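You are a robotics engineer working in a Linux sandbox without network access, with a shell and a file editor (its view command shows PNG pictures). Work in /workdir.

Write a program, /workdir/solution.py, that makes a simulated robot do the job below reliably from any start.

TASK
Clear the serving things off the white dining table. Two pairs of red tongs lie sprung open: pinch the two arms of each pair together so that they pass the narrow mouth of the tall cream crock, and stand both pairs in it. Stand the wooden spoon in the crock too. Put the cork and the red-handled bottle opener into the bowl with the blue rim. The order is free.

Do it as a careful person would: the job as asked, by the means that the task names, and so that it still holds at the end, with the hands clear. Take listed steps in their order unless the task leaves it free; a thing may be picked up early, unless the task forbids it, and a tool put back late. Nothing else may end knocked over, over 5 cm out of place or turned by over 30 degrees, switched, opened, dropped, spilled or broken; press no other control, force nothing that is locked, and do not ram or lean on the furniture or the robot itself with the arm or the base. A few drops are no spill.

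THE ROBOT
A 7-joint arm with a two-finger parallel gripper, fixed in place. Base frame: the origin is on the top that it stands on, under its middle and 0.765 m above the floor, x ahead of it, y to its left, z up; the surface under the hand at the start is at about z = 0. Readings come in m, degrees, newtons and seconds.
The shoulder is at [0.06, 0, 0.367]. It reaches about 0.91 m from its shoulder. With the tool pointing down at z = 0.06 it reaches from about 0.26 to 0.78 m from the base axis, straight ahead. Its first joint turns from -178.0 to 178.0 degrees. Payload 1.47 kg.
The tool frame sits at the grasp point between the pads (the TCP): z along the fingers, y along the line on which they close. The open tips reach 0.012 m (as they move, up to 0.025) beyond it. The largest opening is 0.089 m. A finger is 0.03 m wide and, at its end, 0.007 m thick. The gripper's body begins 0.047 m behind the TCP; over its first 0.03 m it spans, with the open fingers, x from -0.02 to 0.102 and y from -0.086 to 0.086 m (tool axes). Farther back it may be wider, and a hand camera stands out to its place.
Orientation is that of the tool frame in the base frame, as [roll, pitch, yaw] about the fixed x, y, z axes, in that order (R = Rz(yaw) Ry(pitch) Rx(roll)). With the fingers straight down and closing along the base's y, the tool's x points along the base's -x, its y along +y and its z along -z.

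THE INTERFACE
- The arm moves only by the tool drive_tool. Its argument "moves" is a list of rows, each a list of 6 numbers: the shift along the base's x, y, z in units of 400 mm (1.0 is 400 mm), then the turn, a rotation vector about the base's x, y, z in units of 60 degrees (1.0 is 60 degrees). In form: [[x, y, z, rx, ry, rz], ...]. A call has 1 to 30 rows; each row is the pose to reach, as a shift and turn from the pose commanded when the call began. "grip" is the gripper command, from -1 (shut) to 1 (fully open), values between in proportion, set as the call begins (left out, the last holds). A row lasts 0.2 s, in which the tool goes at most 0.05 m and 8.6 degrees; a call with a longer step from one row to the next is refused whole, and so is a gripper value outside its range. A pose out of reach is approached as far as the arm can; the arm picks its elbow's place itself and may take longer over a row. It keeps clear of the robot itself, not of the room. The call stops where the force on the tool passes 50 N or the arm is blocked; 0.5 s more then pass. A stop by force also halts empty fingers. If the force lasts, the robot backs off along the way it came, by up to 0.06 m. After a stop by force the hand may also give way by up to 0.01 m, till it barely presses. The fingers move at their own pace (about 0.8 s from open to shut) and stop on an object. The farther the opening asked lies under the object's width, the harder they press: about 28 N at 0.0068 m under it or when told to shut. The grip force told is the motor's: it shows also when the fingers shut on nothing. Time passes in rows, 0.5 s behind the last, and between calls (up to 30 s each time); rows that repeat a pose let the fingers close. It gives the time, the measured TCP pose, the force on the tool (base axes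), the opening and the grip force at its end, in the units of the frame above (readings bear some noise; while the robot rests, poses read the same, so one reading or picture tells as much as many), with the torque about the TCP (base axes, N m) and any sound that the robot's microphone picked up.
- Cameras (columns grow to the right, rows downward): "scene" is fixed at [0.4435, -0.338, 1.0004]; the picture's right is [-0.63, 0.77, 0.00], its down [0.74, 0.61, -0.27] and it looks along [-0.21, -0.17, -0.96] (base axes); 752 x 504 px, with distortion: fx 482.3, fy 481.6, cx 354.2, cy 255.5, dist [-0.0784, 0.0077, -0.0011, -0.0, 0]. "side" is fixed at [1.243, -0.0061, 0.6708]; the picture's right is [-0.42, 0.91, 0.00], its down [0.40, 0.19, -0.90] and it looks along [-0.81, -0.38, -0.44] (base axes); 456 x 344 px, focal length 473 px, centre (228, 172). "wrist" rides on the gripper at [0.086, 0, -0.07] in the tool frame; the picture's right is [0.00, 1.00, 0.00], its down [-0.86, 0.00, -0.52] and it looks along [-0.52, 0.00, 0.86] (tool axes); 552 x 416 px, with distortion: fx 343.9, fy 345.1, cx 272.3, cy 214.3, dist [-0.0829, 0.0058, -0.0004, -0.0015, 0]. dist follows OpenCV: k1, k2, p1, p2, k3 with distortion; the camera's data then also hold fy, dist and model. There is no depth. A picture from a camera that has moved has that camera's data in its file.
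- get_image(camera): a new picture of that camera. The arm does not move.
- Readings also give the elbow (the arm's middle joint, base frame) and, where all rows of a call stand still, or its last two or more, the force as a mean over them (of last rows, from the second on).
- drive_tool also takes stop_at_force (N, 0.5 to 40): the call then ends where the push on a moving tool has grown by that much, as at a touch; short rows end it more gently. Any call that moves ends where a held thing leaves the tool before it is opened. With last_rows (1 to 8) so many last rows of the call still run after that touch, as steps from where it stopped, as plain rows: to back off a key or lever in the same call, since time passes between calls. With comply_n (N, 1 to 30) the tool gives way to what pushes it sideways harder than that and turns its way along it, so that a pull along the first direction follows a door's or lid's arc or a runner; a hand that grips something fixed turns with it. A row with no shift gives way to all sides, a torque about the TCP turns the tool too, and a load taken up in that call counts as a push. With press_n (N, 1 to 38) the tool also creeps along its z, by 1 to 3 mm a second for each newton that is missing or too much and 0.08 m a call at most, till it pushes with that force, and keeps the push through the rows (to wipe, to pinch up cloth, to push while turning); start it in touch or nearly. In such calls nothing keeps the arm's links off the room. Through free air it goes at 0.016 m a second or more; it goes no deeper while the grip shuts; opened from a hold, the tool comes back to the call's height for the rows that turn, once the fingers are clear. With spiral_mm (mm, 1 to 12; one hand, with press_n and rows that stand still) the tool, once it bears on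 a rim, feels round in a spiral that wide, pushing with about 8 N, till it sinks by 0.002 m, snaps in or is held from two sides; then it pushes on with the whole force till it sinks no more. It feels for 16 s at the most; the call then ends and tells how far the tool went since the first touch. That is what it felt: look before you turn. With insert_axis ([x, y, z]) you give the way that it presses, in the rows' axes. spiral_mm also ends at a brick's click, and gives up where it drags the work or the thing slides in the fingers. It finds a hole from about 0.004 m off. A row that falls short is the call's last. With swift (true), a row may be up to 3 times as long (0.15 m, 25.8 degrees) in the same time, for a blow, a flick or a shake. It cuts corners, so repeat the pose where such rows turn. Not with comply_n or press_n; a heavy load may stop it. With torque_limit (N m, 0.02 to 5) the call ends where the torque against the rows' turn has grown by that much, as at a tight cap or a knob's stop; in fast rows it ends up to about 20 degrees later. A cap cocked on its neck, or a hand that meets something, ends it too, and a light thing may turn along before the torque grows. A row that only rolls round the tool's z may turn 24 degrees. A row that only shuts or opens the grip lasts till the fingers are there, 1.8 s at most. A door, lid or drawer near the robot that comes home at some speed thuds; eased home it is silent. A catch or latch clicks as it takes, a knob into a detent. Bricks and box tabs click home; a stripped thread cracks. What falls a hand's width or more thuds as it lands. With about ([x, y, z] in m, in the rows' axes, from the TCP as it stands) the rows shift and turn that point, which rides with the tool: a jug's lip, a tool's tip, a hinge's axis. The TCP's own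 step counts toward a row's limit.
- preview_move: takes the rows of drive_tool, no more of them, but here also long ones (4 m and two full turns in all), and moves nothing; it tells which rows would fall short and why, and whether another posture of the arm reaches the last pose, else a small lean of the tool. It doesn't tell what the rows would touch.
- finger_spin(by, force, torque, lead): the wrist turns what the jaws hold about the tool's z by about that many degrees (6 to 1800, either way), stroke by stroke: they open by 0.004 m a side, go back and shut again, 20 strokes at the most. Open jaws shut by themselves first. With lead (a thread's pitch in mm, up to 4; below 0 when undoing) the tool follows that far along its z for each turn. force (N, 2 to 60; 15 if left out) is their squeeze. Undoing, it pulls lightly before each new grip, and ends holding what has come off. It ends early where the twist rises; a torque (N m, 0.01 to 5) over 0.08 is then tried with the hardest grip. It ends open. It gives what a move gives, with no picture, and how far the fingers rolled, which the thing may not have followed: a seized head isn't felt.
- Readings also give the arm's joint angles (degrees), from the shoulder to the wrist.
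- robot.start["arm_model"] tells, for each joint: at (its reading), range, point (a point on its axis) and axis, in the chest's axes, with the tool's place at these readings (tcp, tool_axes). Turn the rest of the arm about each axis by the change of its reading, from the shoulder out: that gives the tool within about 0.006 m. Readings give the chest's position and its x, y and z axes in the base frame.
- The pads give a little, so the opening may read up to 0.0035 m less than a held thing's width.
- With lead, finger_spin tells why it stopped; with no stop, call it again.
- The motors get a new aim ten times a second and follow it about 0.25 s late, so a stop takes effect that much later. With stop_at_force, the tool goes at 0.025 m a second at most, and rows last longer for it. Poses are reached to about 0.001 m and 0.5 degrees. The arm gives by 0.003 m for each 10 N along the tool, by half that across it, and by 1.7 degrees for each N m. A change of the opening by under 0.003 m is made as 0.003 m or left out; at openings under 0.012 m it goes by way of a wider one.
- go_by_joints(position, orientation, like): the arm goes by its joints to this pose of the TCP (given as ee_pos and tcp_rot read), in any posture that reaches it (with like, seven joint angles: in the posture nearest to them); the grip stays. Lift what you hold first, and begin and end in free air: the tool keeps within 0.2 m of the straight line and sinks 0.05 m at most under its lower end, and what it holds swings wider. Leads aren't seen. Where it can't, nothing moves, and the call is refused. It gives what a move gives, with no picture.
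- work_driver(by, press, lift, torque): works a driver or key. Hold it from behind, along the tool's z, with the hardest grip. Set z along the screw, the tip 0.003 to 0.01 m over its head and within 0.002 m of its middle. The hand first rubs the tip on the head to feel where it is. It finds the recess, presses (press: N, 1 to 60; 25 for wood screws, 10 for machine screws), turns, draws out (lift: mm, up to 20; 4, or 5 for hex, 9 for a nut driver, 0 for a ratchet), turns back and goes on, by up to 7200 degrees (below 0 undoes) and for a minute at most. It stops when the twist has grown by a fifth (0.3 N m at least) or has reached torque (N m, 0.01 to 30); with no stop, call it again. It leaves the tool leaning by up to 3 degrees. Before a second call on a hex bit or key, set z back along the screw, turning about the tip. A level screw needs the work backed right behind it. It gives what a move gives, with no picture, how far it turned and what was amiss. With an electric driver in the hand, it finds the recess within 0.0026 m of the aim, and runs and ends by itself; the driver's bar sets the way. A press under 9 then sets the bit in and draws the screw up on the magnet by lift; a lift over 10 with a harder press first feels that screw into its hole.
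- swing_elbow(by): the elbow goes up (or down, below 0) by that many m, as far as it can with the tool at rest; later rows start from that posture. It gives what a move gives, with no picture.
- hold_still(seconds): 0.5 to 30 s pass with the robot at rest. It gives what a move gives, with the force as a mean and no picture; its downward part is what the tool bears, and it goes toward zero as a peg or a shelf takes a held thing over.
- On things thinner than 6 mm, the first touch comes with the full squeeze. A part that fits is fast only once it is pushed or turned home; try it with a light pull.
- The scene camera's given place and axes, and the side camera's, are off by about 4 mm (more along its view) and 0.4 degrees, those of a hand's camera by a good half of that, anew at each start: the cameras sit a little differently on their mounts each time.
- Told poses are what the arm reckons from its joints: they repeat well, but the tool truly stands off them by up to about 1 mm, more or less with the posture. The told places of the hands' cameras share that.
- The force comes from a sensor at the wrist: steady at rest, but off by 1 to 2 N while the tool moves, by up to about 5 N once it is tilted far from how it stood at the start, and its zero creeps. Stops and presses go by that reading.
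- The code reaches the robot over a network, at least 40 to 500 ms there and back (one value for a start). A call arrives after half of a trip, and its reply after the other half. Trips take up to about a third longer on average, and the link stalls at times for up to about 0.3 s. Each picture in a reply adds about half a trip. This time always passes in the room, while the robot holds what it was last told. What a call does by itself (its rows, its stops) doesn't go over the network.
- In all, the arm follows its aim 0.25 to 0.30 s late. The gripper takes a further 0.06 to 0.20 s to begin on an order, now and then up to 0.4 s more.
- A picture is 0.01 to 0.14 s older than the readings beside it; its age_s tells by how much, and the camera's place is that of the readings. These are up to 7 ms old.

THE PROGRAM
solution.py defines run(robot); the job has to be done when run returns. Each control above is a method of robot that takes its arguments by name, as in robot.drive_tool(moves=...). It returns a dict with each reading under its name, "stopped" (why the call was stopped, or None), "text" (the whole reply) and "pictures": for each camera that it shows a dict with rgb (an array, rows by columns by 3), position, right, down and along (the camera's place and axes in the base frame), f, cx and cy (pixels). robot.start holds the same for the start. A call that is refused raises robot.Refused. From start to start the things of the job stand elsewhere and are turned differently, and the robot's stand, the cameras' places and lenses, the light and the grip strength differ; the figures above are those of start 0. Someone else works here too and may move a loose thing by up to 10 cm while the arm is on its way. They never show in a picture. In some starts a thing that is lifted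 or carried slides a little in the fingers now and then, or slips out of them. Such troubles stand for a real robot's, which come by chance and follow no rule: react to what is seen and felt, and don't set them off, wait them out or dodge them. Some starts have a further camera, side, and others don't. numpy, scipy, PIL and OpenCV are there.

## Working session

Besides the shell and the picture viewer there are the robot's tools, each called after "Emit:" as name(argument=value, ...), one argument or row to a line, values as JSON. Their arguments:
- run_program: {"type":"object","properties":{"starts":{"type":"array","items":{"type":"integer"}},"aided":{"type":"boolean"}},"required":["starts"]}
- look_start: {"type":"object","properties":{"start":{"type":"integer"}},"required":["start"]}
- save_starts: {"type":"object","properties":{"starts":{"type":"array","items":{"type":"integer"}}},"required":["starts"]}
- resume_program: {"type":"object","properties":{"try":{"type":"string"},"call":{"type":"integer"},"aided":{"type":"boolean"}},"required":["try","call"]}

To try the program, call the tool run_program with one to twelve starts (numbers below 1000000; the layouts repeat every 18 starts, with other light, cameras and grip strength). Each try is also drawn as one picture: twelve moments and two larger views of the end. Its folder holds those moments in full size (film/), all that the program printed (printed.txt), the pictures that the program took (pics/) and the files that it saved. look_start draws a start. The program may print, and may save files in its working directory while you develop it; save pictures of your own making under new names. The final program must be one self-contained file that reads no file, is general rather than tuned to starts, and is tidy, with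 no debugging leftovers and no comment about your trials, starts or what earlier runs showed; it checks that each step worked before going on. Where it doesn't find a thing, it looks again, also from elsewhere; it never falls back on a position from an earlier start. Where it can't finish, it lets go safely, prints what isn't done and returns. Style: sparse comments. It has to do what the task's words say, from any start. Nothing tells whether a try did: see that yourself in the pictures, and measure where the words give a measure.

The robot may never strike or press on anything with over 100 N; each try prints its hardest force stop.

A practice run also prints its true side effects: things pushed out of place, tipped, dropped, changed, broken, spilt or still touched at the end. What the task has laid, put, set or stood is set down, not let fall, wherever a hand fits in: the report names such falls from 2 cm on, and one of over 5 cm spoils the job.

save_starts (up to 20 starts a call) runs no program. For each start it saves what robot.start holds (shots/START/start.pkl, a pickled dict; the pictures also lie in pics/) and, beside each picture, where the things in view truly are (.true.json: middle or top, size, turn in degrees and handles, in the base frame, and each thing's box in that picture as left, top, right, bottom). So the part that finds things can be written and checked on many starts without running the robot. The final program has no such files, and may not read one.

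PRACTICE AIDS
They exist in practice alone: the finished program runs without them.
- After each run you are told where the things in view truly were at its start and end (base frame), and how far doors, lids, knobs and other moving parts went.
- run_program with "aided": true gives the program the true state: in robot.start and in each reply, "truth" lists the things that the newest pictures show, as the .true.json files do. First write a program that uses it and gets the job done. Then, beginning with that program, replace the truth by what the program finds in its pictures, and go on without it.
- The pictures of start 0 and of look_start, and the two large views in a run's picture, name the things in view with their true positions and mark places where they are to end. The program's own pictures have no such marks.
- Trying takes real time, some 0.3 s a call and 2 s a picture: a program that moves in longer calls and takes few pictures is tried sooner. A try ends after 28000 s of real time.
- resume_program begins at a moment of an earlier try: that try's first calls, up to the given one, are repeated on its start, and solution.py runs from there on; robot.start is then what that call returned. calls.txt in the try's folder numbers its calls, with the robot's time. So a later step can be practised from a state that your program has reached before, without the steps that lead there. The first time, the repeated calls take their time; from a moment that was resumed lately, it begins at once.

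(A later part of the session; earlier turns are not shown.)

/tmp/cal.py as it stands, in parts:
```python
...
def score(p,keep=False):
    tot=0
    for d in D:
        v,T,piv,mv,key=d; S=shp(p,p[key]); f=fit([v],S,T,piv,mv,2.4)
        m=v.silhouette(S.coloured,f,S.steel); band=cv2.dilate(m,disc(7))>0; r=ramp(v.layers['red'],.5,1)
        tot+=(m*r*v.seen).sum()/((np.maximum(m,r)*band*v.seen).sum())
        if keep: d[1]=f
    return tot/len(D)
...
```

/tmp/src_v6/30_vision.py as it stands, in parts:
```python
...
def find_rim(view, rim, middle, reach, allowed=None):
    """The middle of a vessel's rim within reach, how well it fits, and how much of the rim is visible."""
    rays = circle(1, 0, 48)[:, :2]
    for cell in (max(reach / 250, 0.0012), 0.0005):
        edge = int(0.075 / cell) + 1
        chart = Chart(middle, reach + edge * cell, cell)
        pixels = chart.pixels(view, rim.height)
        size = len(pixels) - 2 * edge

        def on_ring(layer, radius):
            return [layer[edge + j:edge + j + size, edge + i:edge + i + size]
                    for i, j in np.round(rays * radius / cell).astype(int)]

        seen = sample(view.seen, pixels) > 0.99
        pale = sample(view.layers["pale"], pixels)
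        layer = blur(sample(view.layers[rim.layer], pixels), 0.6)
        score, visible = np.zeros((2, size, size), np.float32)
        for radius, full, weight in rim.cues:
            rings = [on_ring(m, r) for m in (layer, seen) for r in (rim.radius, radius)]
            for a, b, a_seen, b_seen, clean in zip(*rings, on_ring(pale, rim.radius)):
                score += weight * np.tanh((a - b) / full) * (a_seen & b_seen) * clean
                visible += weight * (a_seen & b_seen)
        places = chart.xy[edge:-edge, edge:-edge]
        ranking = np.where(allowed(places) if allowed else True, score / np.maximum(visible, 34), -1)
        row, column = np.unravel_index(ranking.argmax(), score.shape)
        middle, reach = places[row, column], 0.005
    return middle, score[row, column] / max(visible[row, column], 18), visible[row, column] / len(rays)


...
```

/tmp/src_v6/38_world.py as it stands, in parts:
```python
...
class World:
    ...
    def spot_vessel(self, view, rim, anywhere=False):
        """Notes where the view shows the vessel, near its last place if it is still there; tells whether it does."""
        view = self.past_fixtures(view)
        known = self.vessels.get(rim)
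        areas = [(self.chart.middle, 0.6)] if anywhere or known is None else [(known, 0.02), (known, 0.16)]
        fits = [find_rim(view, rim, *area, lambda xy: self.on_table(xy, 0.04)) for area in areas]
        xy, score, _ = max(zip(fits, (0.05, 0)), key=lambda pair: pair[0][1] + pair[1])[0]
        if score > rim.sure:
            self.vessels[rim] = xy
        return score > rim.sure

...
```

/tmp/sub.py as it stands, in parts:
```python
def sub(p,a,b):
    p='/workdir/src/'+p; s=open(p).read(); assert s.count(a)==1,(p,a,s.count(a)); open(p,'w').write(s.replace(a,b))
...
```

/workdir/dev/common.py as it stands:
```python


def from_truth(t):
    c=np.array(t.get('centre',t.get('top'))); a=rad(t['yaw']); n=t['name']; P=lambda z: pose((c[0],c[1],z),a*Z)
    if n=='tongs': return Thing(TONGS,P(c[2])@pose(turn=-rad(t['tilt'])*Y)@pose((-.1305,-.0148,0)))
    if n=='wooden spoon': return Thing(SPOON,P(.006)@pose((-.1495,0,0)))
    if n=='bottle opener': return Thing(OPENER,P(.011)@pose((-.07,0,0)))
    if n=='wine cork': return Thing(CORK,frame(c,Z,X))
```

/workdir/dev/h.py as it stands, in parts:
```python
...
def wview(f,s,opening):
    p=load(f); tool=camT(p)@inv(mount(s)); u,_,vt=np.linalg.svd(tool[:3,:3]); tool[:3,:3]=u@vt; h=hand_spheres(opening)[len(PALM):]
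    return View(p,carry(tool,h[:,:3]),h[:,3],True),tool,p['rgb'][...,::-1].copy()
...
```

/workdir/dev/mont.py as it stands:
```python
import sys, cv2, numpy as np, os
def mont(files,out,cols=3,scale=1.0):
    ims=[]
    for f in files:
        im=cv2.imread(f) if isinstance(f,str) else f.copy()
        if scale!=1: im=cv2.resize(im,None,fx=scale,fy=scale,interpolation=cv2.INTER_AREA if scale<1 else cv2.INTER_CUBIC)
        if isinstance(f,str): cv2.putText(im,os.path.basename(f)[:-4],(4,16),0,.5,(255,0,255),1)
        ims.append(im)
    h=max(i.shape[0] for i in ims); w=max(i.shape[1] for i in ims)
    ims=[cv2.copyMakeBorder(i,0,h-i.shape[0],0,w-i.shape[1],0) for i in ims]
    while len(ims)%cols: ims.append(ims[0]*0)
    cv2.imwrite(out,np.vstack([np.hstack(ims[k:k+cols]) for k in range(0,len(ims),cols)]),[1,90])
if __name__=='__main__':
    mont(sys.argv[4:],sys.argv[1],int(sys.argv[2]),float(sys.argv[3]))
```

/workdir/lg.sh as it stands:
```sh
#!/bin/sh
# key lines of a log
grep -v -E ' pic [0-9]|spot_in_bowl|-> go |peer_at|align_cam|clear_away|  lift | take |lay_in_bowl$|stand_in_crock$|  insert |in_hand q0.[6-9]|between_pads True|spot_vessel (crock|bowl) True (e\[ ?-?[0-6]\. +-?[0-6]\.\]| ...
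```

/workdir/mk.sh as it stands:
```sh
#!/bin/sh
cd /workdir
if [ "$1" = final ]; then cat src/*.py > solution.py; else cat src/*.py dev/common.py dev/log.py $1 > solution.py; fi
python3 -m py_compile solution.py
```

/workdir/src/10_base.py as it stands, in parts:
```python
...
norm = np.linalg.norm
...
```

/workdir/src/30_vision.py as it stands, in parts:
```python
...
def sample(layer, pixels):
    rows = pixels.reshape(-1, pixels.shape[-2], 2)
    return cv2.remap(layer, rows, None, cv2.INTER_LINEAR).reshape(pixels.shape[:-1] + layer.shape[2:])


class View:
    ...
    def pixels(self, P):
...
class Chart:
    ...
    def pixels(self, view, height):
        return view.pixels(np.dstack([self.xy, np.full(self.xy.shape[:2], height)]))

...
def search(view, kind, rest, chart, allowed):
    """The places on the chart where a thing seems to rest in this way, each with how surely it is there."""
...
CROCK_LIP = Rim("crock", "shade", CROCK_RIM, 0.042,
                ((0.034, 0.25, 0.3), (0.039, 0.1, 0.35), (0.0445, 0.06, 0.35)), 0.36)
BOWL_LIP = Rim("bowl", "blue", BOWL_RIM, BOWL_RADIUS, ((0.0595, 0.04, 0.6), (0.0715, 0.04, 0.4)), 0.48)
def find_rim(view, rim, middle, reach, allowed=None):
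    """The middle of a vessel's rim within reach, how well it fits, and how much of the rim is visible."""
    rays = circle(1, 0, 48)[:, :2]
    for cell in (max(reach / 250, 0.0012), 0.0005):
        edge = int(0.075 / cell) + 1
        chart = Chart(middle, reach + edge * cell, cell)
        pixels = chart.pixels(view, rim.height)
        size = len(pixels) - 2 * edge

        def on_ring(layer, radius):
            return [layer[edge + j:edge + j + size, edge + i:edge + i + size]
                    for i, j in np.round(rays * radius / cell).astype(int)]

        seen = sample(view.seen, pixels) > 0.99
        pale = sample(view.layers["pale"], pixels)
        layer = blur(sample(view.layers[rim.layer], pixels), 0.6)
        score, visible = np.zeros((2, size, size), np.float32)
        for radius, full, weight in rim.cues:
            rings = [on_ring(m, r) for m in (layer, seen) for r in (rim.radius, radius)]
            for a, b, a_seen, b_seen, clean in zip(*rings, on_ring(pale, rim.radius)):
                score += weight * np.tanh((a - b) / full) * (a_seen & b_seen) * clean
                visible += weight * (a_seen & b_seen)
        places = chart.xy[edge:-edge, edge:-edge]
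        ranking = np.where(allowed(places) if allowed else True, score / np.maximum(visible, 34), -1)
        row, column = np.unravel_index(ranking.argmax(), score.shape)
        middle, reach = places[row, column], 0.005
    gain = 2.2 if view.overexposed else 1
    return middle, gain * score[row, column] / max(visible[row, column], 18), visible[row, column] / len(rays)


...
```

Emit:
run_program(
  starts=[338,339],
  aided=true,
)

```text
start 338: the program ran to its end; ended at 1203 s after 463 calls; force stops 0; side effects: none; picture: runs/049_start338/film.png
truly, at the start (base frame, m): wine cork middle [0.31, -0.482, 0.022], turned -130.0 degrees; breakfast bowl middle [0.148, -0.742, 0.033], turned 135.0 degrees; bottle opener middle [-0.007, -0.53, 0.012], turned 135.0 degrees; wooden spoon middle [0.148, -0.544, 0.008], turned -135.0 degrees; crock top [0.435, -0.545, 0.005], turned 10.0 degrees; tongs middle [0.375, -0.311, 0.013], turned -135.0 degrees; tongs middle [0.247, -0.268, 0.015], turned -135.0 degrees; utensil crock middle [0.435, -0.545, 0.101], turned 10.0 degrees; television remote middle [0.552, -0.453, 0.009], turned -160.0 degrees; remote channel button middle [0.558, -0.471, 0.022], slid to -0.0 (shut 0.0, open 0.002); remote power button middle [0.572, -0.509, 0.022], slid to -0.0 (shut 0.0, open 0.002)
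truly, at the end (base frame, m): wine cork middle [0.126, -0.716, 0.03], turned 69.0 degrees; breakfast bowl middle [0.146, -0.74, 0.033], turned 139.0 degrees; bottle opener middle [0.129, -0.758, 0.05], turned -134.0 degrees; wooden spoon middle [0.432, -0.57, 0.153], turned 58.0 degrees; tongs middle [0.424, -0.555, 0.142], turned 120.0 degrees; tongs middle [0.423, -0.53, 0.142], turned -120.0 degrees; tied bouquet middle [-0.042, -0.297, 0.214], turned 135.0 degrees
truly, parts that move: remote channel button slides from 0 (shut) to 2 (open) mm: -0 at the start, -0 to -0 on the way, -0 at the end; remote power button slides from 0 (shut) to 2 (open) mm: -0 at the start, -0 to -0 on the way, -0 at the end
tongs: it could not be lowered into the crock
tongs: it could not be lowered into the crock
tongs: it could not be lowered into the crock
tongs: it could not be lowered into the crock
tongs: it could not be lowered into the crock
tongs: it has turned too far in the fingers
tongs: it could not be lowered into the crock
tongs: it could not be lowered into the crock
All done.

start 339: the program ran to its end; ended at 445 s after 190 calls; force stops 0; side effects: none; picture: runs/049_start339/film.png
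truly, at the start (base frame, m): wine cork middle [0.489, -0.571, 0.022], turned -121.0 degrees; breakfast bowl middle [0.148, -0.742, 0.033], turned 135.0 degrees; bottle opener middle [-0.007, -0.53, 0.012], turned 135.0 degrees; wooden spoon middle [0.148, -0.544, 0.008], turned -135.0 degrees; tongs middle [0.375, -0.311, 0.013], turned -135.0 degrees; tongs middle [0.198, -0.309, 0.015], turned 47.0 degrees; tied bouquet middle [-0.042, -0.297, 0.214], turned 135.0 degrees; glass vase middle [-0.042, -0.297, 0.118], turned 135.0 degrees; utensil crock middle [0.339, -0.535, 0.101], turned 109.0 degrees
truly, at the end (base frame, m): wine cork middle [0.128, -0.73, 0.032], turned -121.0 degrees; breakfast bowl middle [0.147, -0.74, 0.033], turned 138.0 degrees; bottle opener middle [0.136, -0.763, 0.05], turned -120.0 degrees; wooden spoon middle [0.355, -0.553, 0.153], turned 156.0 degrees; tongs middle [0.325, -0.537, 0.142], turned 108.0 degrees; tongs middle [0.328, -0.514, 0.143], turned -103.0 degrees; tied bouquet middle [-0.042, -0.297, 0.214], turned 135.0 degrees
truly, parts that move: remote channel button slides from 0 (shut) to 2 (open) mm: -0 at the start, -0 to -0 on the way, -0 at the end; remote power button slides from 0 (shut) to 2 (open) mm: -0 at the start, -0 to -0 on the way, -0 at the end
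All done.
```

```bash
cd /workdir && ./lg.sh 049_start338 | head -150
```

```text
 17.4 c7 -> spot_vessel crock True e[10. -1.] 
 28.6 c13 SLOW 18 rssMB 406
 66.9 c23 -> standoff 0.02 gaps [0.022 0.025] 
 81.4 c29 -> set_down -0.0034 F[-0.3 0.4 -0.1] 
 81.4 c30 find_rim bowl [ 0.0026 -0.0013] 1.17 vis0.73
 94.2 c40 SLOW 11 rssMB 406
 134.7 c52 -> set_down -0.0022 F[ 0.8 -0.7 0.9] 
 134.7 c53 find_rim bowl [ 0.0023 -0.0008] 1.39 vis0.50
 166.2 c69 between_pads False e(-2,4,0d)
 184.1 c79 -> swing [ -8. 22. -50. 121. 35. -12. -31.] off[ 1. 0. -4. 2. -14. -0. 13.] dev0.022 
 188.5 c83 -> spot_vessel crock True e[10. 20.] 
 211.0 c91 inside_crock True
 211.0 c91 -> insert floor clr 0.0148 
 216.1 c93 -> standoff 0.02 gaps [0.009 0.027] 
 253.7 c113 -> spot_vessel crock True e[139. 10.] 
 258.9 c115 -> spot_vessel crock True e[ 41. -69.] 
 264.0 c117 -> spot_vessel crock True e[ -53. -178.] 
 269.1 c119 -> spot_vessel crock True e[-164. -234.] 
 277.7 c123 -> spot_vessel crock True e[-303. -243.] 
 277.7 c123 !! stand_in_crock Trouble it could not be lowered into the crock
 290.2 c125 lay_on_table
 307.4 c129 -> set_down 0.0021 F[-0.5 0.4 0.4] 
 320.3 c135 -> spot_vessel crock False e[-303. -243.] 
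 335.9 c141 -> spot_vessel crock True e[-290. -207.] 
 360.8 c154 -> spot_vessel crock True e[-156. -198.] 
 367.9 c157 -> spot_vessel crock True e[-258. -273.] 
 367.9 c157 -> standoff 0.02 gaps [0.022 0.034] 
 376.0 c161 -> spot_vessel crock True e[-354. -250.] 
 376.0 c161 -> standoff 0.12 gaps [-0.008 0.008] 
 387.9 c165 -> spot_vessel crock True e[-352. -181.] 
 394.0 c167 -> swing [-30. 53. -99. 82. 109. 59. -60.] off[ 1. -6. 6. -0. -6. -5. -2.] dev0.028 
 395.4 c168 -> swing [ -13. 58. -101. 97. 98. 48. -46.] off[ 1. -8. 6. -0. -6. -7. -1.] dev0.035 
 396.8 c170 -> spot_vessel crock True e[-221. -228.] 
 396.8 c170 !! stand_in_crock Trouble it could not be lowered into the crock
 396.8 c170 lay_on_table
 416.7 c175 -> set_down -0.0006 F[-0.4 0.9 0.6] 
 428.2 c181 -> spot_vessel crock False e[-221. -228.] 
 441.9 c186 -> spot_vessel crock True e[-262. -203.] 
 470.8 c198 -> spot_vessel crock True e[-341. -164.] 
 470.8 c198 -> standoff 0.06 gaps [-0.011 0.025] 
 484.5 c203 -> swing [ 14. 58. -116. 114. 69. 43. -23.] off[ 6. -10. 2. 1. -11. -9. 5.] dev0.050 
 485.9 c205 -> spot_vessel crock True e[-223. -208.] 
 491.3 c207 -> spot_vessel crock True e[ -99. -204.] 
 498.7 c210 -> spot_vessel crock True e[-11. -97.] 
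 498.7 c210 -> standoff 0.10 gaps [-0.009 0.03 ] 
 509.8 c214 !! stand_in_crock Trouble it could not be lowered into the crock
 509.8 c214 lay_on_table
 529.3 c218 -> set_down 0.0053 F[-1.4 0.3 1. ] 
 573.6 c236 -> spot_vessel crock True e[137. 9.] 
 579.9 c238 -> spot_vessel crock True e[ 32. -65.] 
 585.3 c240 -> spot_vessel crock True e[120. 43.] 
 585.3 c240 -> standoff 0.08 gaps [-0.008 0.027] 
 595.0 c243 -> spot_vessel crock True e[ 14. -30.] 
 600.6 c245 -> spot_vessel crock True e[ -87. -105.] 
 600.6 c245 !! stand_in_crock Trouble it could not be lowered into the crock
 600.6 c245 lay_on_table
 621.0 c250 -> set_down -0.0014 F[-0.9 1. 0.3] 
 659.5 c264 -> spot_vessel crock True e[ -81. -112.] 
 669.8 c269 -> spot_vessel crock True e[-179. -191.] 
 675.5 c271 -> spot_vessel crock True e[-89. -85.] 
 675.5 c271 -> standoff 0.08 gaps [-0.011 0.028] 
 691.8 c278 -> spot_vessel crock True e[ 1. 21.] 
 691.8 c278 -> standoff 0.10 gaps [-0.012 0.03 ] 
 731.1 c289 inside_crock True
 731.1 c289 -> insert floor clr -0.0003 
 736.0 c291 -> standoff 0.04 gaps [-0. 0.031] 
 750.0 c296 -> standoff 0.02 gaps [0.006 0.025] 
 766.6 c306 -> standoff 0.02 gaps [0.007 0.027] 
 780.2 c314 -> spot_vessel crock True e[141. 8.] 
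 791.0 c318 -> spot_vessel crock True e[ 90. 117.] 
 791.0 c318 -> standoff 0.08 gaps [-0.009 0.031] 
 808.1 c324 -> spot_vessel crock True e[109. 79.] 
 808.1 c324 !! stand_in_crock Trouble it could not be lowered into the crock
 816.1 c325 lay_on_table
 836.4 c332 -> set_down -0.0004 F[-1.3 0.5 0.3] 
 869.3 c346 !! stand_in_crock Trouble it has turned too far in the fingers
 877.0 c347 lay_on_table
 886.1 c350 -> set_down 0.0758 F[-0.9 0.7 -1.7] 
 886.1 c350 !! lay_on_table Trouble it could not be lowered to the table
 890.7 c351 lay_on_table
 899.6 c354 -> set_down 0.0725 F[-0.8 0.3 -0.4] 
 899.6 c354 !! lay_on_table Trouble it could not be lowered to the table
 904.4 c355 lay_on_table
 913.4 c358 -> set_down 0.0668 F[-1.2 0.8 -1.5] 
 913.4 c358 !! lay_on_table Trouble it could not be lowered to the table
 956.9 c375 -> spot_vessel crock True e[130. 97.] 
 956.9 c375 -> standoff 0.10 gaps [-0.009 0.033] 
 983.0 c386 -> spot_vessel crock True e[ 92. 119.] 
 983.0 c386 -> standoff 0.12 gaps [-0.009 0.038] 
 994.3 c388 -> swing [ 54. 61. -118. 103. 47. 50. 7.] off[ 12. -19. 5. 3. -32. -11. 19.] dev0.104 
1000.8 c392 -> spot_vessel crock True e[92. 93.] 
1000.8 c392 !! stand_in_crock Trouble it could not be lowered into the crock
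1008.2 c393 lay_on_table
1029.8 c400 -> set_down 0.0025 F[-0.7 0.9 0.2] 
1062.8 c414 in_hand q0.53
1069.8 c416 -> spot_vessel crock True e[ 87. 141.] 
1069.8 c416 -> standoff 0.12 gaps [-0.01 0.032] 
1087.3 c423 -> spot_vessel crock True e[93. 97.] 
1087.3 c423 -> standoff 0.06 gaps [-0.01 0.029] 
1100.6 c428 -> spot_vessel crock True e[88. 96.] 
1100.6 c428 !! stand_in_crock Trouble it could not be lowered into the crock
1108.4 c429 lay_on_table
1125.2 c433 -> set_down 0.0025 F[-1.4 0.8 0.2] 
1190.3 c456 inside_crock True
1190.3 c456 -> insert floor clr 0.0014 
1202.2 c463 -> spot_vessel crock False [ 0.4385 -0.5436] 
```

```bash
cd /workdir && cat /tmp/pp.py; grep -n -B3 'spot_vessel crock' runs/049_start338/log.txt | grep -E 'pic|spot_vessel' | sed 's/  */ /g' | cut -c1-80 | head -50
```

```text
import sys,glob
sys.path.insert(0,'/workdir/dev')
from mont import mont
def P(run,n):
    fs=[f for f in sorted(glob.glob(f'/workdir/runs/{run}/pics/*.png'),key=lambda f:int(f.split('/')[-1].split('_')[0])) if '/000_' not in f]
    return fs[n-1]
if __name__=='__main__':
    import cv2,numpy as np
    ims=[cv2.resize(cv2.imread(P(a.split(':')[0],int(a.split(':')[1]))),(440,330),interpolation=cv2.INTER_AREA) for a in sys.argv[1:]]
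    ims+=[ims[0]*0]*(-len(ims)%3)
    cv2.imwrite('/workdir/v/p.jpg',np.vstack([np.hstack(ims[i:i+3]) for i in range(0,len(ims),3)]))
1- 2.9 c2 pic 1 scene
3- 6.0 c4 pic 2 scene
4: 6.0 c4 -> spot_vessel crock True e[ 2. -1.] 
13- 17.4 c7 pic 3 wrist
14: 17.4 c7 -> spot_vessel crock True e[10. -1.] 
22- 28.6 c12 pic 5 scene
23: 28.6 c12 -> spot_vessel crock True e[6. 2.] 
51- 94.2 c39 pic 11 scene
52: 94.2 c39 -> spot_vessel crock True e[6. 2.] 
79- 149.0 c62 pic 17 scene
80: 149.0 c62 -> spot_vessel crock True e[6. 2.] 
105- 188.5 c83 pic 23 wrist
108: 188.5 c83 -> spot_vessel crock True e[10. 20.] 
121- 224.2 c99 pic 26 scene
122: 224.2 c99 -> spot_vessel crock True e[6. 2.] 
142- 253.7 c113 pic 30 wrist
145: 253.7 c113 -> spot_vessel crock True e[139. 10.] 
147- 258.9 c115 pic 31 wrist
150: 258.9 c115 -> spot_vessel crock True e[ 41. -69.] 
152- 264.0 c117 pic 32 wrist
155: 264.0 c117 -> spot_vessel crock True e[ -53. -178.] 
157- 269.1 c119 pic 33 wrist
160: 269.1 c119 -> spot_vessel crock True e[-164. -234.] 
162- 277.7 c123 pic 34 wrist
165: 277.7 c123 -> spot_vessel crock True e[-303. -243.] 
177- 320.3 c135 pic 35 scene
178: 320.3 c135 -> spot_vessel crock False e[-303. -243.] 
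186- 335.9 c141 pic 36 wrist
187: 335.9 c141 -> spot_vessel crock True e[-290. -207.] 
203- 360.8 c154 pic 40 wrist
206: 360.8 c154 -> spot_vessel crock True e[-156. -198.] 
208- 367.9 c157 pic 41 wrist
211: 367.9 c157 -> spot_vessel crock True e[-258. -273.] 
214- 376.0 c161 pic 42 wrist
217: 376.0 c161 -> spot_vessel crock True e[-354. -250.] 
220- 387.9 c165 pic 43 wrist
223: 387.9 c165 -> spot_vessel crock True e[-352. -181.] 
227- 396.8 c170 pic 44 wrist
230: 396.8 c170 -> spot_vessel crock True e[-221. -228.] 
242- 428.2 c181 pic 45 scene
243: 428.2 c181 -> spot_vessel crock False e[-221. -228.] 
251- 441.9 c186 pic 46 wrist
252: 441.9 c186 -> spot_vessel crock True e[-262. -203.] 
268- 470.8 c198 pic 50 wrist
271: 470.8 c198 -> spot_vessel crock True e[-341. -164.] 
275- 485.9 c205 pic 51 wrist
278: 485.9 c205 -> spot_vessel crock True e[-223. -208.] 
280- 491.3 c207 pic 52 wrist
283: 491.3 c207 -> spot_vessel crock True e[ -99. -204.] 
285- 498.7 c210 pic 53 wrist
```

```bash
cd /workdir && R=049_start338; python3 /tmp/pp.py $R:3 $R:23 $R:30 $R:31 $R:32 $R:36
```

```text
(no output)
```

View /workdir/v/p.jpg

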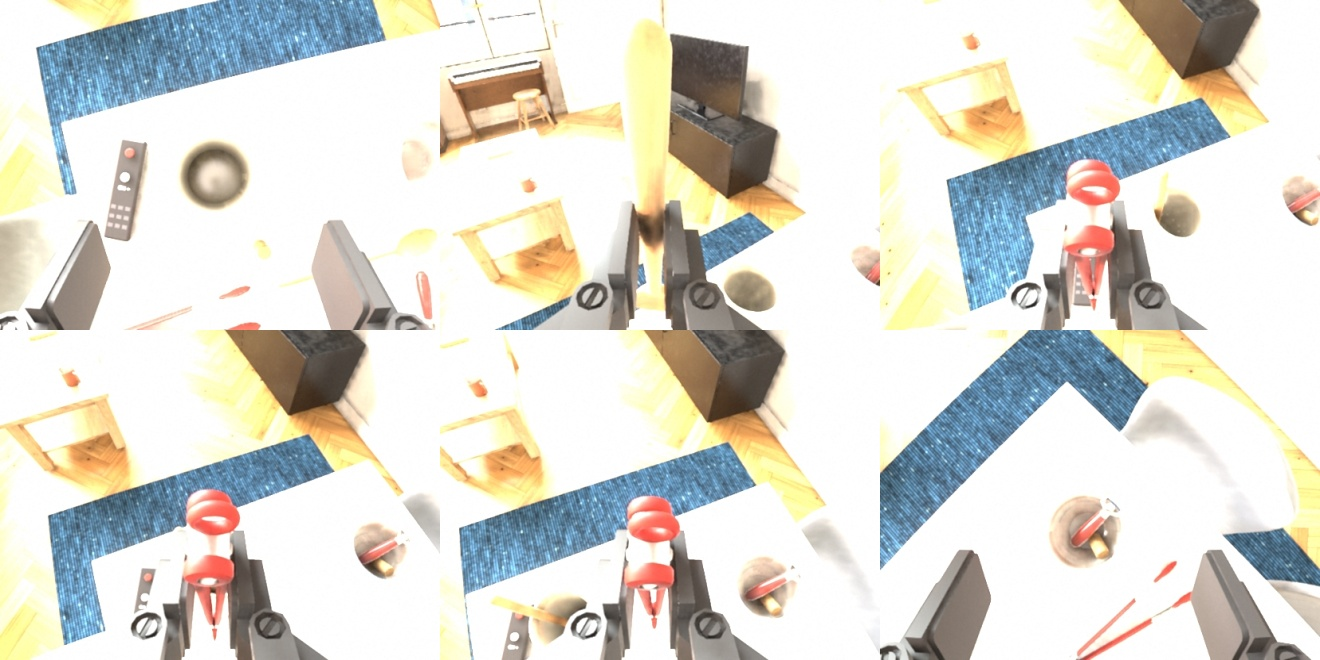

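```bash
cd /workdir && python3 - <<'E'
exec(open('/tmp/sub.py').read())
sub('30_vision.py','''    gain = 2.2 if view.overexposed else 1
    return middle, gain * score[row, column] / max(visible[row, column], 18), visible[row, column] / len(rays)''','''    return middle, score[row, column] / max(visible[row, column], 18), visible[row, column] / len(rays)''')
E
cat > /tmp/ox5.py <<'E'
exec(open('/workdir/dev/h.py').read())
import re
R='/workdir/runs/049_start338/'
fs=[f for f in sorted(glob.glob(R+'pics/*.png'),key=lambda f:int(f.split('/')[-1].split('_')[0])) if '/000_' not in f]
# opening per picture from the log
op=0.0888; W={}
for l in open(R+'log.txt'):
    m=re.search(r' w ([0-9.]+) F',l)
    if m: op=float(m[1])
    m=re.search(r' pic (\d+) wrist',l)
    if m: W[int(m[1])]=op
V={n:wview(fs[n-1],338,o)[0] for n,o in W.items()}
def inview(v,p):
    px=v.pixels(np.array(p)); return (px>35).all() and (px<(517,380)).all() and sample(v.seen,px[None,None])[0,0]>0
crock=np.array([.435,-.545]); bowl=np.array([.147,-.741])
C={n:v for n,v in V.items() if inview(v,(*crock,.2))}; B={n:v for n,v in V.items() if inview(v,(*bowl,.06))}
print(len(V),len(C),len(B))
def test(views,rim,p):
    r=[find_rim(v,rim,p+(.005,.005),0.02) for v in views.values()]
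    e=np.array([1000*norm(x[0]-p) for x in r]); s=np.array([x[1] for x in r])
    ph=np.array([find_rim(v,rim,p+d,0.02)[1] for v in list(views.values())[::2] for d in ((.07,0),(-.05,.05),(0,-.07))])
    return e,s,ph
if __name__=='__main__':
  for r0,r1,full in itertools.product((.039,.041,.043),(.033,.036),(.04,.15)):
    rim=CROCK_LIP._replace(radius=r0,cues=((r1,full,.5),(r1-.004,2*full,.5)))
    e,s,ph=test(C,rim,crock); ok=s>.5
    print('crock',r0,r1,full,'n',ok.sum(),'err',np.percentile(e[ok],[50,80,100]).round() if ok.any() else '','s',np.percentile(s,[20,50,80]).round(2),'ph',ph.max().round(2))
  for lay,r0,r1,full in itertools.product(('blue','shade'),(.062,.0655),(.05,.056),(.02,)):
    rim=BOWL_LIP._replace(layer=lay,radius=r0,cues=((r1,full,.5),(r1-.006,2*full,.5)))
    e,s,ph=test(B,rim,bowl); ok=s>.45
    print('bowl',lay,r0,r1,full,'n',ok.sum(),'err',np.percentile(e[ok],[50,80,100]).round() if ok.any() else '','s',np.percentile(s,[20,50,80]).round(2),'ph',ph.max().round(2))
  e,s,ph=test(B,BOWL_LIP,bowl); ok=s>.2; print('bowl usual',ok.sum(),np.percentile(e[ok],[50,80,100]).round(),np.percentile(s,[20,50,80]).round(2),ph.max())
E
timeout 560 python3 /tmp/ox5.py
```

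```text
97 40 40
crock 0.039 0.033 0.04 n 39 err [10. 12. 29.] s [0.68 0.85 0.92] ph 0.61
crock 0.039 0.033 0.15 n 36 err [10. 12. 27.] s [0.55 0.68 0.76] ph 0.5
crock 0.039 0.036 0.04 n 34 err [ 9. 11. 23.] s [0.52 0.68 0.75] ph 0.53
crock 0.039 0.036 0.15 n 22 err [ 7.  8. 17.] s [0.39 0.53 0.57] ph 0.43
crock 0.041 0.033 0.04 n 39 err [11. 12. 26.] s [0.72 0.86 0.93] ph 0.63
crock 0.041 0.033 0.15 n 36 err [11. 11. 28.] s [0.63 0.72 0.78] ph 0.59
crock 0.041 0.036 0.04 n 37 err [ 8. 12. 31.] s [0.57 0.69 0.77] ph 0.6
crock 0.041 0.036 0.15 n 27 err [ 7.  9. 25.] s [0.45 0.54 0.59] ph 0.47
crock 0.043 0.033 0.04 n 39 err [11. 12. 26.] s [0.74 0.87 0.95] ph 0.68
crock 0.043 0.033 0.15 n 38 err [10. 12. 27.] s [0.64 0.73 0.79] ph 0.6
crock 0.043 0.036 0.04 n 38 err [ 8. 12. 31.] s [0.61 0.72 0.78] ph 0.61
crock 0.043 0.036 0.15 n 31 err [ 7.  9. 31.] s [0.47 0.56 0.62] ph 0.53
bowl blue 0.062 0.05 0.02 n 39 err [14. 17. 31.] s [0.62 0.92 0.96] ph 0.8
bowl blue 0.062 0.056 0.02 n 35 err [12. 13. 35.] s [0.58 0.79 0.84] ph 0.75
bowl blue 0.0655 0.05 0.02 n 39 err [16. 18. 28.] s [0.68 0.93 0.97] ph 0.8
bowl blue 0.0655 0.056 0.02 n 37 err [12. 14. 35.] s [0.59 0.77 0.83] ph 0.78
bowl shade 0.062 0.05 0.02 n 36 err [16. 20. 24.] s [0.58 0.88 0.94] ph 0.63
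bowl shade 0.062 0.056 0.02 n 33 err [14. 15. 29.] s [0.51 0.69 0.78] ph 0.69
bowl shade 0.0655 0.05 0.02 n 37 err [20. 21. 29.] s [0.63 0.9  0.95] ph 0.73
bowl shade 0.0655 0.056 0.02 n 34 err [14. 16. 30.] s [0.57 0.69 0.77] ph 0.71
bowl usual 35 [ 6.  6. 17.] [0.23 0.27 0.32] 0.40174606
```

```bash
cd /workdir && grep -E 'find_rim|in_hand' runs/049_start338/log.txt | sed 's/  */ /g' | awk '/find_rim/{print} /in_hand/{printf "%s ",$4}' | cut -c1-260
```

```text
 81.4 c30 find_rim bowl [ 0.0026 -0.0013] 1.17 vis0.73
 134.7 c53 find_rim bowl [ 0.0023 -0.0008] 1.39 vis0.50
q0.80 q0.87 q0.84  211.0 c91 find_rim crock [ 0.0023 -0.0068] 0.76 vis0.72
q0.72 q0.73 q0.75 q0.77 q0.77 q0.77 q0.81 q0.74 q0.77 q0.76 q0.77 q0.77 q0.66 q0.75 q0.76 q0.69 q0.74 q0.72 q0.79 q0.75 q0.74 q0.76 q0.73 q0.73 q0.67 q0.72 q0.72 q0.77 q0.76 q0.71 q0.71  731.1 c289 find_rim crock [-0.0007 -0.0077] 0.57 vis0.74
q0.78 q0.72 q0.76 q0.75 q0.74 q0.74 q0.65 q0.69 q0.74 q0.71 q0.80 q0.78 q0.77 q0.53 q0.76 q0.78 q0.78 q0.76 q0.77 q0.60 q0.73 q0.73 1190.3 c456 find_rim crock [ 0.0019 -0.0013] 0.89 vis0.87
```

```bash
cd /workdir && python3 - <<'E'
exec(open('/tmp/sub.py').read())
sub('38_world.py','''        known = self.vessels.get(rim)
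        areas =''','''        known = self.vessels.get(rim)
        if view.overexposed and known is not None:
            # Only the dark inside shows: that confirms the vessel's place but is too vague to measure it.
            return find_rim(view, rim, known, 0.015)[1] > 0.4 * rim.sure
        areas =''')
E
./mk.sh
```

```text
(no output)
```

Emit:
run_program(
  starts=[338],
  aided=true,
)

```text
start 338: the program ran to its end; ended at 376 s after 155 calls; force stops 0; side effects: none; picture: runs/050_start338/film.png
truly, at the start (base frame, m): wine cork middle [0.31, -0.482, 0.022], turned -130.0 degrees; breakfast bowl middle [0.148, -0.742, 0.033], turned 135.0 degrees; bottle opener middle [-0.007, -0.53, 0.012], turned 135.0 degrees; wooden spoon middle [0.148, -0.544, 0.008], turned -135.0 degrees; crock top [0.435, -0.545, 0.005], turned 10.0 degrees; tongs middle [0.375, -0.311, 0.013], turned -135.0 degrees; tongs middle [0.247, -0.268, 0.015], turned -135.0 degrees; utensil crock middle [0.435, -0.545, 0.101], turned 10.0 degrees; television remote middle [0.552, -0.453, 0.009], turned -160.0 degrees; remote channel button middle [0.558, -0.471, 0.022], slid to -0.0 (shut 0.0, open 0.002); remote power button middle [0.572, -0.509, 0.022], slid to -0.0 (shut 0.0, open 0.002)
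truly, at the end (base frame, m): wine cork middle [0.141, -0.722, 0.031], turned -149.0 degrees; breakfast bowl middle [0.149, -0.742, 0.033], turned 135.0 degrees; bottle opener middle [0.136, -0.764, 0.05], turned -136.0 degrees; wooden spoon middle [0.462, -0.551, 0.154], turned -119.0 degrees; tongs middle [0.418, -0.529, 0.141], turned -64.0 degrees; tongs middle [0.418, -0.55, 0.14], turned 101.0 degrees; tied bouquet middle [-0.042, -0.297, 0.214], turned 135.0 degrees
truly, parts that move: remote channel button slides from 0 (shut) to 2 (open) mm: -0 at the start, -0 to -0 on the way, -0 at the end; remote power button slides from 0 (shut) to 2 (open) mm: -0 at the start, -0 to -0 on the way, -0 at the end
All done.
```

```bash
cd /workdir && ./mk.sh final && awk 'length>120' solution.py | wc -l && grep -n -E 'truth|open\(|print\(' solution.py; python3 -m pyflakes solution.py 2>/dev/null; cp solution.py /tmp/final_v4.py; rm -rf /tmp/src_v7; cp -r src /tmp/src_v7
```

```text
0
1952:                print(f"{item.name if item else 'looking round'}: {trouble}")
1963:        print(f"Stopped: {trouble}")
1965:    print("Not done: " + ", ".join(left) if left else "All done.")
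```

Emit:
run_program(
  starts=[343,344,345,346,347,348,349,350,351,352],
)

```text
start 343: the program ran to its end; ended at 408 s after 155 calls; force stops 0; side effects: none; picture: runs/051_start343/film.png
truly, at the start (base frame, m): wine cork middle [0.394, -0.429, 0.022], turned 47.0 degrees; breakfast bowl middle [0.184, -0.778, 0.033], turned 135.0 degrees; bottle opener middle [0.028, -0.566, 0.012], turned 135.0 degrees; wooden spoon middle [0.184, -0.58, 0.008], turned -135.0 degrees; tongs middle [0.41, -0.346, 0.013], turned -135.0 degrees; tongs middle [0.283, -0.304, 0.015], turned -135.0 degrees; tied bouquet middle [-0.007, -0.332, 0.214], turned 135.0 degrees; glass vase middle [-0.007, -0.332, 0.118], turned 135.0 degrees
truly, at the end (base frame, m): wine cork middle [0.164, -0.762, 0.029], turned 32.0 degrees; breakfast bowl middle [0.182, -0.776, 0.033], turned 136.0 degrees; bottle opener middle [0.171, -0.799, 0.05], turned -123.0 degrees; wooden spoon middle [0.475, -0.637, 0.153], turned 149.0 degrees; tongs middle [0.445, -0.627, 0.141], turned 123.0 degrees; tongs middle [0.435, -0.609, 0.141], turned 19.0 degrees
truly, parts that move: remote channel button slides from 0 (shut) to 2 (open) mm: -0 at the start, -0 to -0 on the way, -0 at the end; remote power button slides from 0 (shut) to 2 (open) mm: -0 at the start, -0 to -0 on the way, -0 at the end
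All done.

start 344: the program ran to its end; ended at 657 s after 276 calls; force stops 0; side effects: none; picture: runs/051_start344/film.png
truly, at the start (base frame, m): wine cork middle [0.462, -0.721, 0.022], turned 51.0 degrees; breakfast bowl middle [0.219, -0.813, 0.033], turned 135.0 degrees; bottle opener middle [0.064, -0.601, 0.012], turned 135.0 degrees; wooden spoon middle [0.219, -0.615, 0.008], turned -135.0 degrees; crock top [0.402, -0.581, 0.005], turned 55.0 degrees; tongs middle [0.446, -0.381, 0.013], turned -135.0 degrees; tongs middle [0.318, -0.339, 0.015], turned -135.0 degrees; tied bouquet middle [0.028, -0.368, 0.214], turned 135.0 degrees; utensil crock middle [0.402, -0.581, 0.101], turned 55.0 degrees; glass vase middle [0.028, -0.368, 0.118], turned 135.0 degrees
truly, at the end (base frame, m): wine cork middle [0.217, -0.788, 0.032], turned -7.0 degrees; breakfast bowl middle [0.218, -0.811, 0.033], turned 130.0 degrees; bottle opener middle [0.238, -0.81, 0.053], turned -173.0 degrees; wooden spoon middle [0.406, -0.598, 0.153], turned 111.0 degrees; crock top [0.4, -0.572, 0.005], turned 54.0 degrees; tongs middle [0.39, -0.58, 0.14], turned 102.0 degrees; tongs middle [0.41, -0.552, 0.14], turned -158.0 degrees; tied bouquet middle [0.028, -0.368, 0.214], turned 135.0 degrees; glass vase middle [0.028, -0.368, 0.118], turned 135.0 degrees
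truly, parts that move: remote channel button slides from 0 (shut) to 2 (open) mm: -0 at the start, -0 to -0 on the way, -0 at the end; remote power button slides from 0 (shut) to 2 (open) mm: -0 at the start, -0 to -0 on the way, -0 at the end
tongs: it slipped out of the fingers
All done.

start 345: the program ran to its end; ended at 891 s after 358 calls; force stops 0; side effects: crock tipped; crock was pushed out of place; picture: runs/051_start345/film.png
truly, at the start (base frame, m): wine cork middle [0.64, 0.013, 0.022], turned -147.0 degrees; breakfast bowl middle [0.68, -0.42, 0.033], turned 180.0 degrees; bottle opener middle [0.42, -0.38, 0.012], turned 180.0 degrees; wooden spoon middle [0.54, -0.28, 0.008], turned -90.0 degrees; crock top [0.706, -0.103, 0.005], turned -95.0 degrees; tongs middle [0.535, 0.045, 0.013], turned -90.0 degrees; tongs middle [0.415, -0.015, 0.015], turned -90.0 degrees; tied bouquet middle [0.23, -0.24, 0.214], turned 180.0 degrees; glass vase middle [0.23, -0.24, 0.118], turned 180.0 degrees; utensil crock middle [0.706, -0.103, 0.101], turned -95.0 degrees
truly, at the end (base frame, m): wine cork middle [0.653, -0.428, 0.029], turned 150.0 degrees; breakfast bowl middle [0.675, -0.421, 0.033], turned 180.0 degrees; bottle opener middle [0.686, -0.442, 0.05], turned -62.0 degrees; wooden spoon middle [0.672, -0.13, 0.028], turned 110.0 degrees; crock top [0.606, 0.014, 0.055], turned -158.0 degrees; tongs middle [0.505, -0.115, 0.015], turned -108.0 degrees; tongs middle [0.667, -0.153, 0.03], turned 112.0 degrees; tied bouquet middle [0.23, -0.24, 0.214], turned 180.0 degrees
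truly, parts that move: remote channel button slides from 0 (shut) to 2 (open) mm: -0 at the start, -0 to -0 on the way, -0 at the end; remote power button slides from 0 (shut) to 2 (open) mm: -0 at the start, -0 to -0 on the way, -0 at the end
wooden spoon: it slipped out of the fingers
tongs: it could not be lowered into the crock
tongs: it could not be lowered into the crock
tongs: it has turned too far in the fingers
tongs: the arm was stopped (stopped in row 9: the force on the tool changed by as much as was asked; the commanded pose now lies on the row's line, as far along as the tool got)
tongs: the arm was stopped (stopped in row 9: the force on the tool changed by as much as was asked; the commanded pose now lies on the row's line, as far along as the tool got)
tongs: the arm was stopped (stopped in row 9: the force on the tool changed by as much as was asked; the commanded pose now lies on the row's line, as far along as the tool got)
tongs: the arm was stopped (stopped in row 9: the force on the tool changed by as much as was asked; the commanded pose now lies on the row's line, as far along as the tool got)
tongs: the arm was stopped (stopped in row 9: the force on the tool changed by as much as was asked; the commanded pose now lies on the row's line, as far along as the tool got)
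tongs: the arm was stopped (stopped in row 9: the force on the tool changed by as much as was asked; the commanded pose now lies on the row's line, as far along as the tool got)
Not done: tongs

start 346: the program ran to its end; ended at 346 s after 138 calls; force stops 0; side effects: none; picture: runs/051_start346/film.png
truly, at the start (base frame, m): wine cork middle [0.424, -0.455, 0.022], turned -82.0 degrees; breakfast bowl middle [0.184, -0.778, 0.033], turned 135.0 degrees; bottle opener middle [0.028, -0.566, 0.012], turned 135.0 degrees; wooden spoon middle [0.184, -0.58, 0.008], turned -135.0 degrees; crock top [0.419, -0.61, 0.005], turned -6.0 degrees; tongs middle [0.41, -0.346, 0.013], turned -135.0 degrees; tongs middle [0.283, -0.304, 0.015], turned -135.0 degrees; utensil crock middle [0.419, -0.61, 0.101], turned -6.0 degrees; tied bouquet middle [-0.007, -0.332, 0.214], turned 135.0 degrees; glass vase middle [-0.007, -0.332, 0.118], turned 135.0 degrees; remote channel button middle [0.594, -0.507, 0.022], slid to -0.0 (shut 0.0, open 0.002); television remote middle [0.587, -0.488, 0.009], turned -160.0 degrees; remote power button middle [0.607, -0.544, 0.022], slid to -0.0 (shut 0.0, open 0.002)
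truly, at the end (base frame, m): wine cork middle [0.165, -0.757, 0.029], turned -150.0 degrees; breakfast bowl middle [0.182, -0.774, 0.033], turned 136.0 degrees; bottle opener middle [0.17, -0.796, 0.05], turned -119.0 degrees; wooden spoon middle [0.413, -0.632, 0.151], turned 13.0 degrees; tongs middle [0.423, -0.59, 0.143], turned 157.0 degrees; tongs middle [0.41, -0.614, 0.143], turned 95.0 degrees
truly, parts that move: remote channel button slides from 0 (shut) to 2 (open) mm: -0 at the start, -0 to -0 on the way, -0 at the end; remote power button slides from 0 (shut) to 2 (open) mm: -0 at the start, -0 to -0 on the way, -0 at the end
All done.

start 347: the program ran to its end; ended at 418 s after 155 calls; force stops 0; side effects: none; picture: runs/051_start347/film.png
truly, at the start (base frame, m): wine cork middle [0.32, -0.464, 0.022], turned -2.0 degrees; breakfast bowl middle [0.148, -0.742, 0.033], turned 135.0 degrees; bottle opener middle [-0.007, -0.53, 0.012], turned 135.0 degrees; wooden spoon middle [0.148, -0.544, 0.008], turned -135.0 degrees; tongs middle [0.375, -0.311, 0.013], turned -135.0 degrees; tongs middle [0.247, -0.268, 0.015], turned -135.0 degrees; tied bouquet middle [-0.042, -0.297, 0.214], turned 135.0 degrees; utensil crock middle [0.396, -0.537, 0.101], turned -139.0 degrees; glass vase middle [-0.042, -0.297, 0.118], turned 135.0 degrees
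truly, at the end (base frame, m): wine cork middle [0.141, -0.719, 0.034], turned 28.0 degrees; breakfast bowl middle [0.148, -0.742, 0.033], turned 135.0 degrees; bottle opener middle [0.127, -0.753, 0.05], turned -151.0 degrees; wooden spoon middle [0.413, -0.555, 0.152], turned -175.0 degrees; tongs middle [0.379, -0.54, 0.141], turned 98.0 degrees; tongs middle [0.386, -0.521, 0.142], turned -91.0 degrees
truly, parts that move: remote channel button slides from 0 (shut) to 2 (open) mm: -0 at the start, -0 to -0 on the way, -0 at the end; remote power button slides from 0 (shut) to 2 (open) mm: -0 at the start, -0 to -0 on the way, -0 at the end
All done.

start 348: the program ran to its end; ended at 475 s after 205 calls; force stops 0; side effects: none; picture: runs/051_start348/film.png
truly, at the start (base frame, m): wine cork middle [0.445, -0.711, 0.022], turned 71.0 degrees; breakfast bowl middle [0.184, -0.778, 0.033], turned 135.0 degrees; bottle opener middle [0.028, -0.566, 0.012], turned 135.0 degrees; wooden spoon middle [0.184, -0.58, 0.008], turned -135.0 degrees; crock top [0.354, -0.636, 0.005], turned 135.0 degrees; tongs middle [0.434, -0.514, 0.015], turned 135.0 degrees; tongs middle [0.283, -0.304, 0.015], turned -135.0 degrees; tied bouquet middle [-0.007, -0.332, 0.214], turned 135.0 degrees
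truly, at the end (base frame, m): wine cork middle [0.164, -0.761, 0.035], turned 74.0 degrees; breakfast bowl middle [0.184, -0.778, 0.033], turned 135.0 degrees; bottle opener middle [0.176, -0.8, 0.05], turned -104.0 degrees; wooden spoon middle [0.38, -0.653, 0.154], turned -117.0 degrees; crock top [0.353, -0.647, 0.005], turned 133.0 degrees; tongs middle [0.339, -0.628, 0.142], turned -74.0 degrees; tongs middle [0.337, -0.647, 0.14], turned 96.0 degrees; tied bouquet middle [-0.007, -0.332, 0.214], turned 135.0 degrees
truly, parts that move: remote channel button slides from 0 (shut) to 2 (open) mm: -0 at the start, -0 to -0 on the way, -0 at the end; remote power button slides from 0 (shut) to 2 (open) mm: -0 at the start, -0 to -0 on the way, -0 at the end
All done.

start 349: the program ran to its end; ended at 337 s after 146 calls; force stops 0; side effects: none; picture: runs/051_start349/film.png
truly, at the start (base frame, m): wine cork middle [0.434, -0.444, 0.022], turned 13.0 degrees; breakfast bowl middle [0.184, -0.778, 0.033], turned 135.0 degrees; bottle opener middle [0.028, -0.566, 0.012], turned 135.0 degrees; wooden spoon middle [0.184, -0.58, 0.008], turned -135.0 degrees; tongs middle [0.41, -0.346, 0.013], turned -135.0 degrees; tongs middle [0.283, -0.304, 0.015], turned -135.0 degrees; tied bouquet middle [-0.007, -0.332, 0.214], turned 135.0 degrees; glass vase middle [-0.007, -0.332, 0.118], turned 135.0 degrees; utensil crock middle [0.475, -0.574, 0.101], turned -59.0 degrees
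truly, at the end (base frame, m): wine cork middle [0.176, -0.748, 0.024], turned -62.0 degrees; breakfast bowl middle [0.183, -0.776, 0.033], turned 136.0 degrees; bottle opener middle [0.17, -0.799, 0.051], turned -121.0 degrees; wooden spoon middle [0.494, -0.59, 0.152], turned 174.0 degrees; tongs middle [0.459, -0.564, 0.14], turned -15.0 degrees; tongs middle [0.464, -0.584, 0.14], turned 112.0 degrees; tied bouquet middle [-0.007, -0.332, 0.214], turned 135.0 degrees
truly, parts that move: remote channel button slides from 0 (shut) to 2 (open) mm: -0 at the start, -0 to -0 on the way, -0 at the end; remote power button slides from 0 (shut) to 2 (open) mm: -0 at the start, -0 to -0 on the way, -0 at the end
All done.

start 350: the program ran to its end; ended at 358 s after 154 calls; force stops 0; side effects: none; picture: runs/051_start350/film.png
truly, at the start (base frame, m): wine cork middle [0.494, -0.482, 0.022], turned 85.0 degrees; breakfast bowl middle [0.219, -0.813, 0.033], turned 135.0 degrees; bottle opener middle [0.064, -0.601, 0.012], turned 135.0 degrees; wooden spoon middle [0.219, -0.615, 0.008], turned -135.0 degrees; tongs middle [0.446, -0.381, 0.013], turned -135.0 degrees; tongs middle [0.285, -0.399, 0.015], turned -153.0 degrees; tied bouquet middle [0.028, -0.368, 0.214], turned 135.0 degrees; glass vase middle [0.028, -0.368, 0.118], turned 135.0 degrees
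truly, at the end (base frame, m): wine cork middle [0.212, -0.789, 0.029], turned 53.0 degrees; breakfast bowl middle [0.219, -0.811, 0.033], turned 136.0 degrees; bottle opener middle [0.238, -0.8, 0.052], turned -147.0 degrees; wooden spoon middle [0.451, -0.604, 0.153], turned -96.0 degrees; tongs middle [0.407, -0.581, 0.141], turned -52.0 degrees; tongs middle [0.408, -0.603, 0.14], turned 101.0 degrees; tied bouquet middle [0.028, -0.368, 0.214], turned 135.0 degrees
truly, parts that move: remote channel button slides from 0 (shut) to 2 (open) mm: -0 at the start, -0 to -0 on the way, -0 at the end; remote power button slides from 0 (shut) to 2 (open) mm: -0 at the start, -0 to -0 on the way, -0 at the end
All done.

start 351: the program ran to its end; ended at 371 s after 153 calls; force stops 0; side effects: none; picture: runs/051_start351/film.png
truly, at the start (base frame, m): wine cork middle [0.404, -0.442, 0.022], turned 60.0 degrees; breakfast bowl middle [0.184, -0.778, 0.033], turned 135.0 degrees; bottle opener middle [0.028, -0.566, 0.012], turned 135.0 degrees; wooden spoon middle [0.184, -0.58, 0.008], turned -135.0 degrees; crock top [0.537, -0.638, 0.005], turned 25.0 degrees; tongs middle [0.41, -0.346, 0.013], turned -135.0 degrees; tongs middle [0.283, -0.304, 0.015], turned -135.0 degrees; tied bouquet middle [-0.007, -0.332, 0.214], turned 135.0 degrees; glass vase middle [-0.007, -0.332, 0.118], turned 135.0 degrees
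truly, at the end (base frame, m): wine cork middle [0.17, -0.764, 0.029], turned 18.0 degrees; breakfast bowl middle [0.184, -0.778, 0.033], turned 135.0 degrees; bottle opener middle [0.172, -0.801, 0.05], turned -125.0 degrees; wooden spoon middle [0.557, -0.652, 0.153], turned 157.0 degrees; crock top [0.538, -0.637, 0.005], turned 25.0 degrees; tongs middle [0.516, -0.631, 0.14], turned 3.0 degrees; tongs middle [0.527, -0.653, 0.14], turned 122.0 degrees
truly, parts that move: remote power button slides from 0 (shut) to 2 (open) mm: -0 at the start, -0 to -0 on the way, -0 at the end; remote channel button slides from 0 (shut) to 2 (open) mm: -0 at the start, -0 to -0 on the way, -0 at the end
All done.

start 352: the program ran to its end; ended at 412 s after 157 calls; force stops 0; side effects: none; picture: runs/051_start352/film.png
truly, at the start (base frame, m): wine cork middle [0.421, -0.413, 0.022], turned -103.0 degrees; breakfast bowl middle [0.148, -0.742, 0.033], turned 135.0 degrees; bottle opener middle [-0.007, -0.53, 0.012], turned 135.0 degrees; wooden spoon middle [0.148, -0.544, 0.008], turned -135.0 degrees; tongs middle [0.375, -0.311, 0.013], turned -135.0 degrees; tongs middle [0.247, -0.268, 0.015], turned -135.0 degrees; tied bouquet middle [-0.042, -0.297, 0.214], turned 135.0 degrees; glass vase middle [-0.042, -0.297, 0.118], turned 135.0 degrees
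truly, at the end (base frame, m): wine cork middle [0.162, -0.724, 0.033], turned -104.0 degrees; breakfast bowl middle [0.15, -0.744, 0.033], turned 139.0 degrees; bottle opener middle [0.171, -0.75, 0.052], turned 165.0 degrees; wooden spoon middle [0.414, -0.622, 0.15], turned 48.0 degrees; tongs middle [0.39, -0.585, 0.14], turned 13.0 degrees; tongs middle [0.396, -0.611, 0.14], turned 115.0 degrees; tied bouquet middle [-0.042, -0.297, 0.214], turned 135.0 degrees
truly, parts that move: remote power button slides from 0 (shut) to 2 (open) mm: -0 at the start, -0 to -0 on the way, -0 at the end; remote channel button slides from 0 (shut) to 2 (open) mm: -0 at the start, -0 to -0 on the way, -0 at the end
All done.
```

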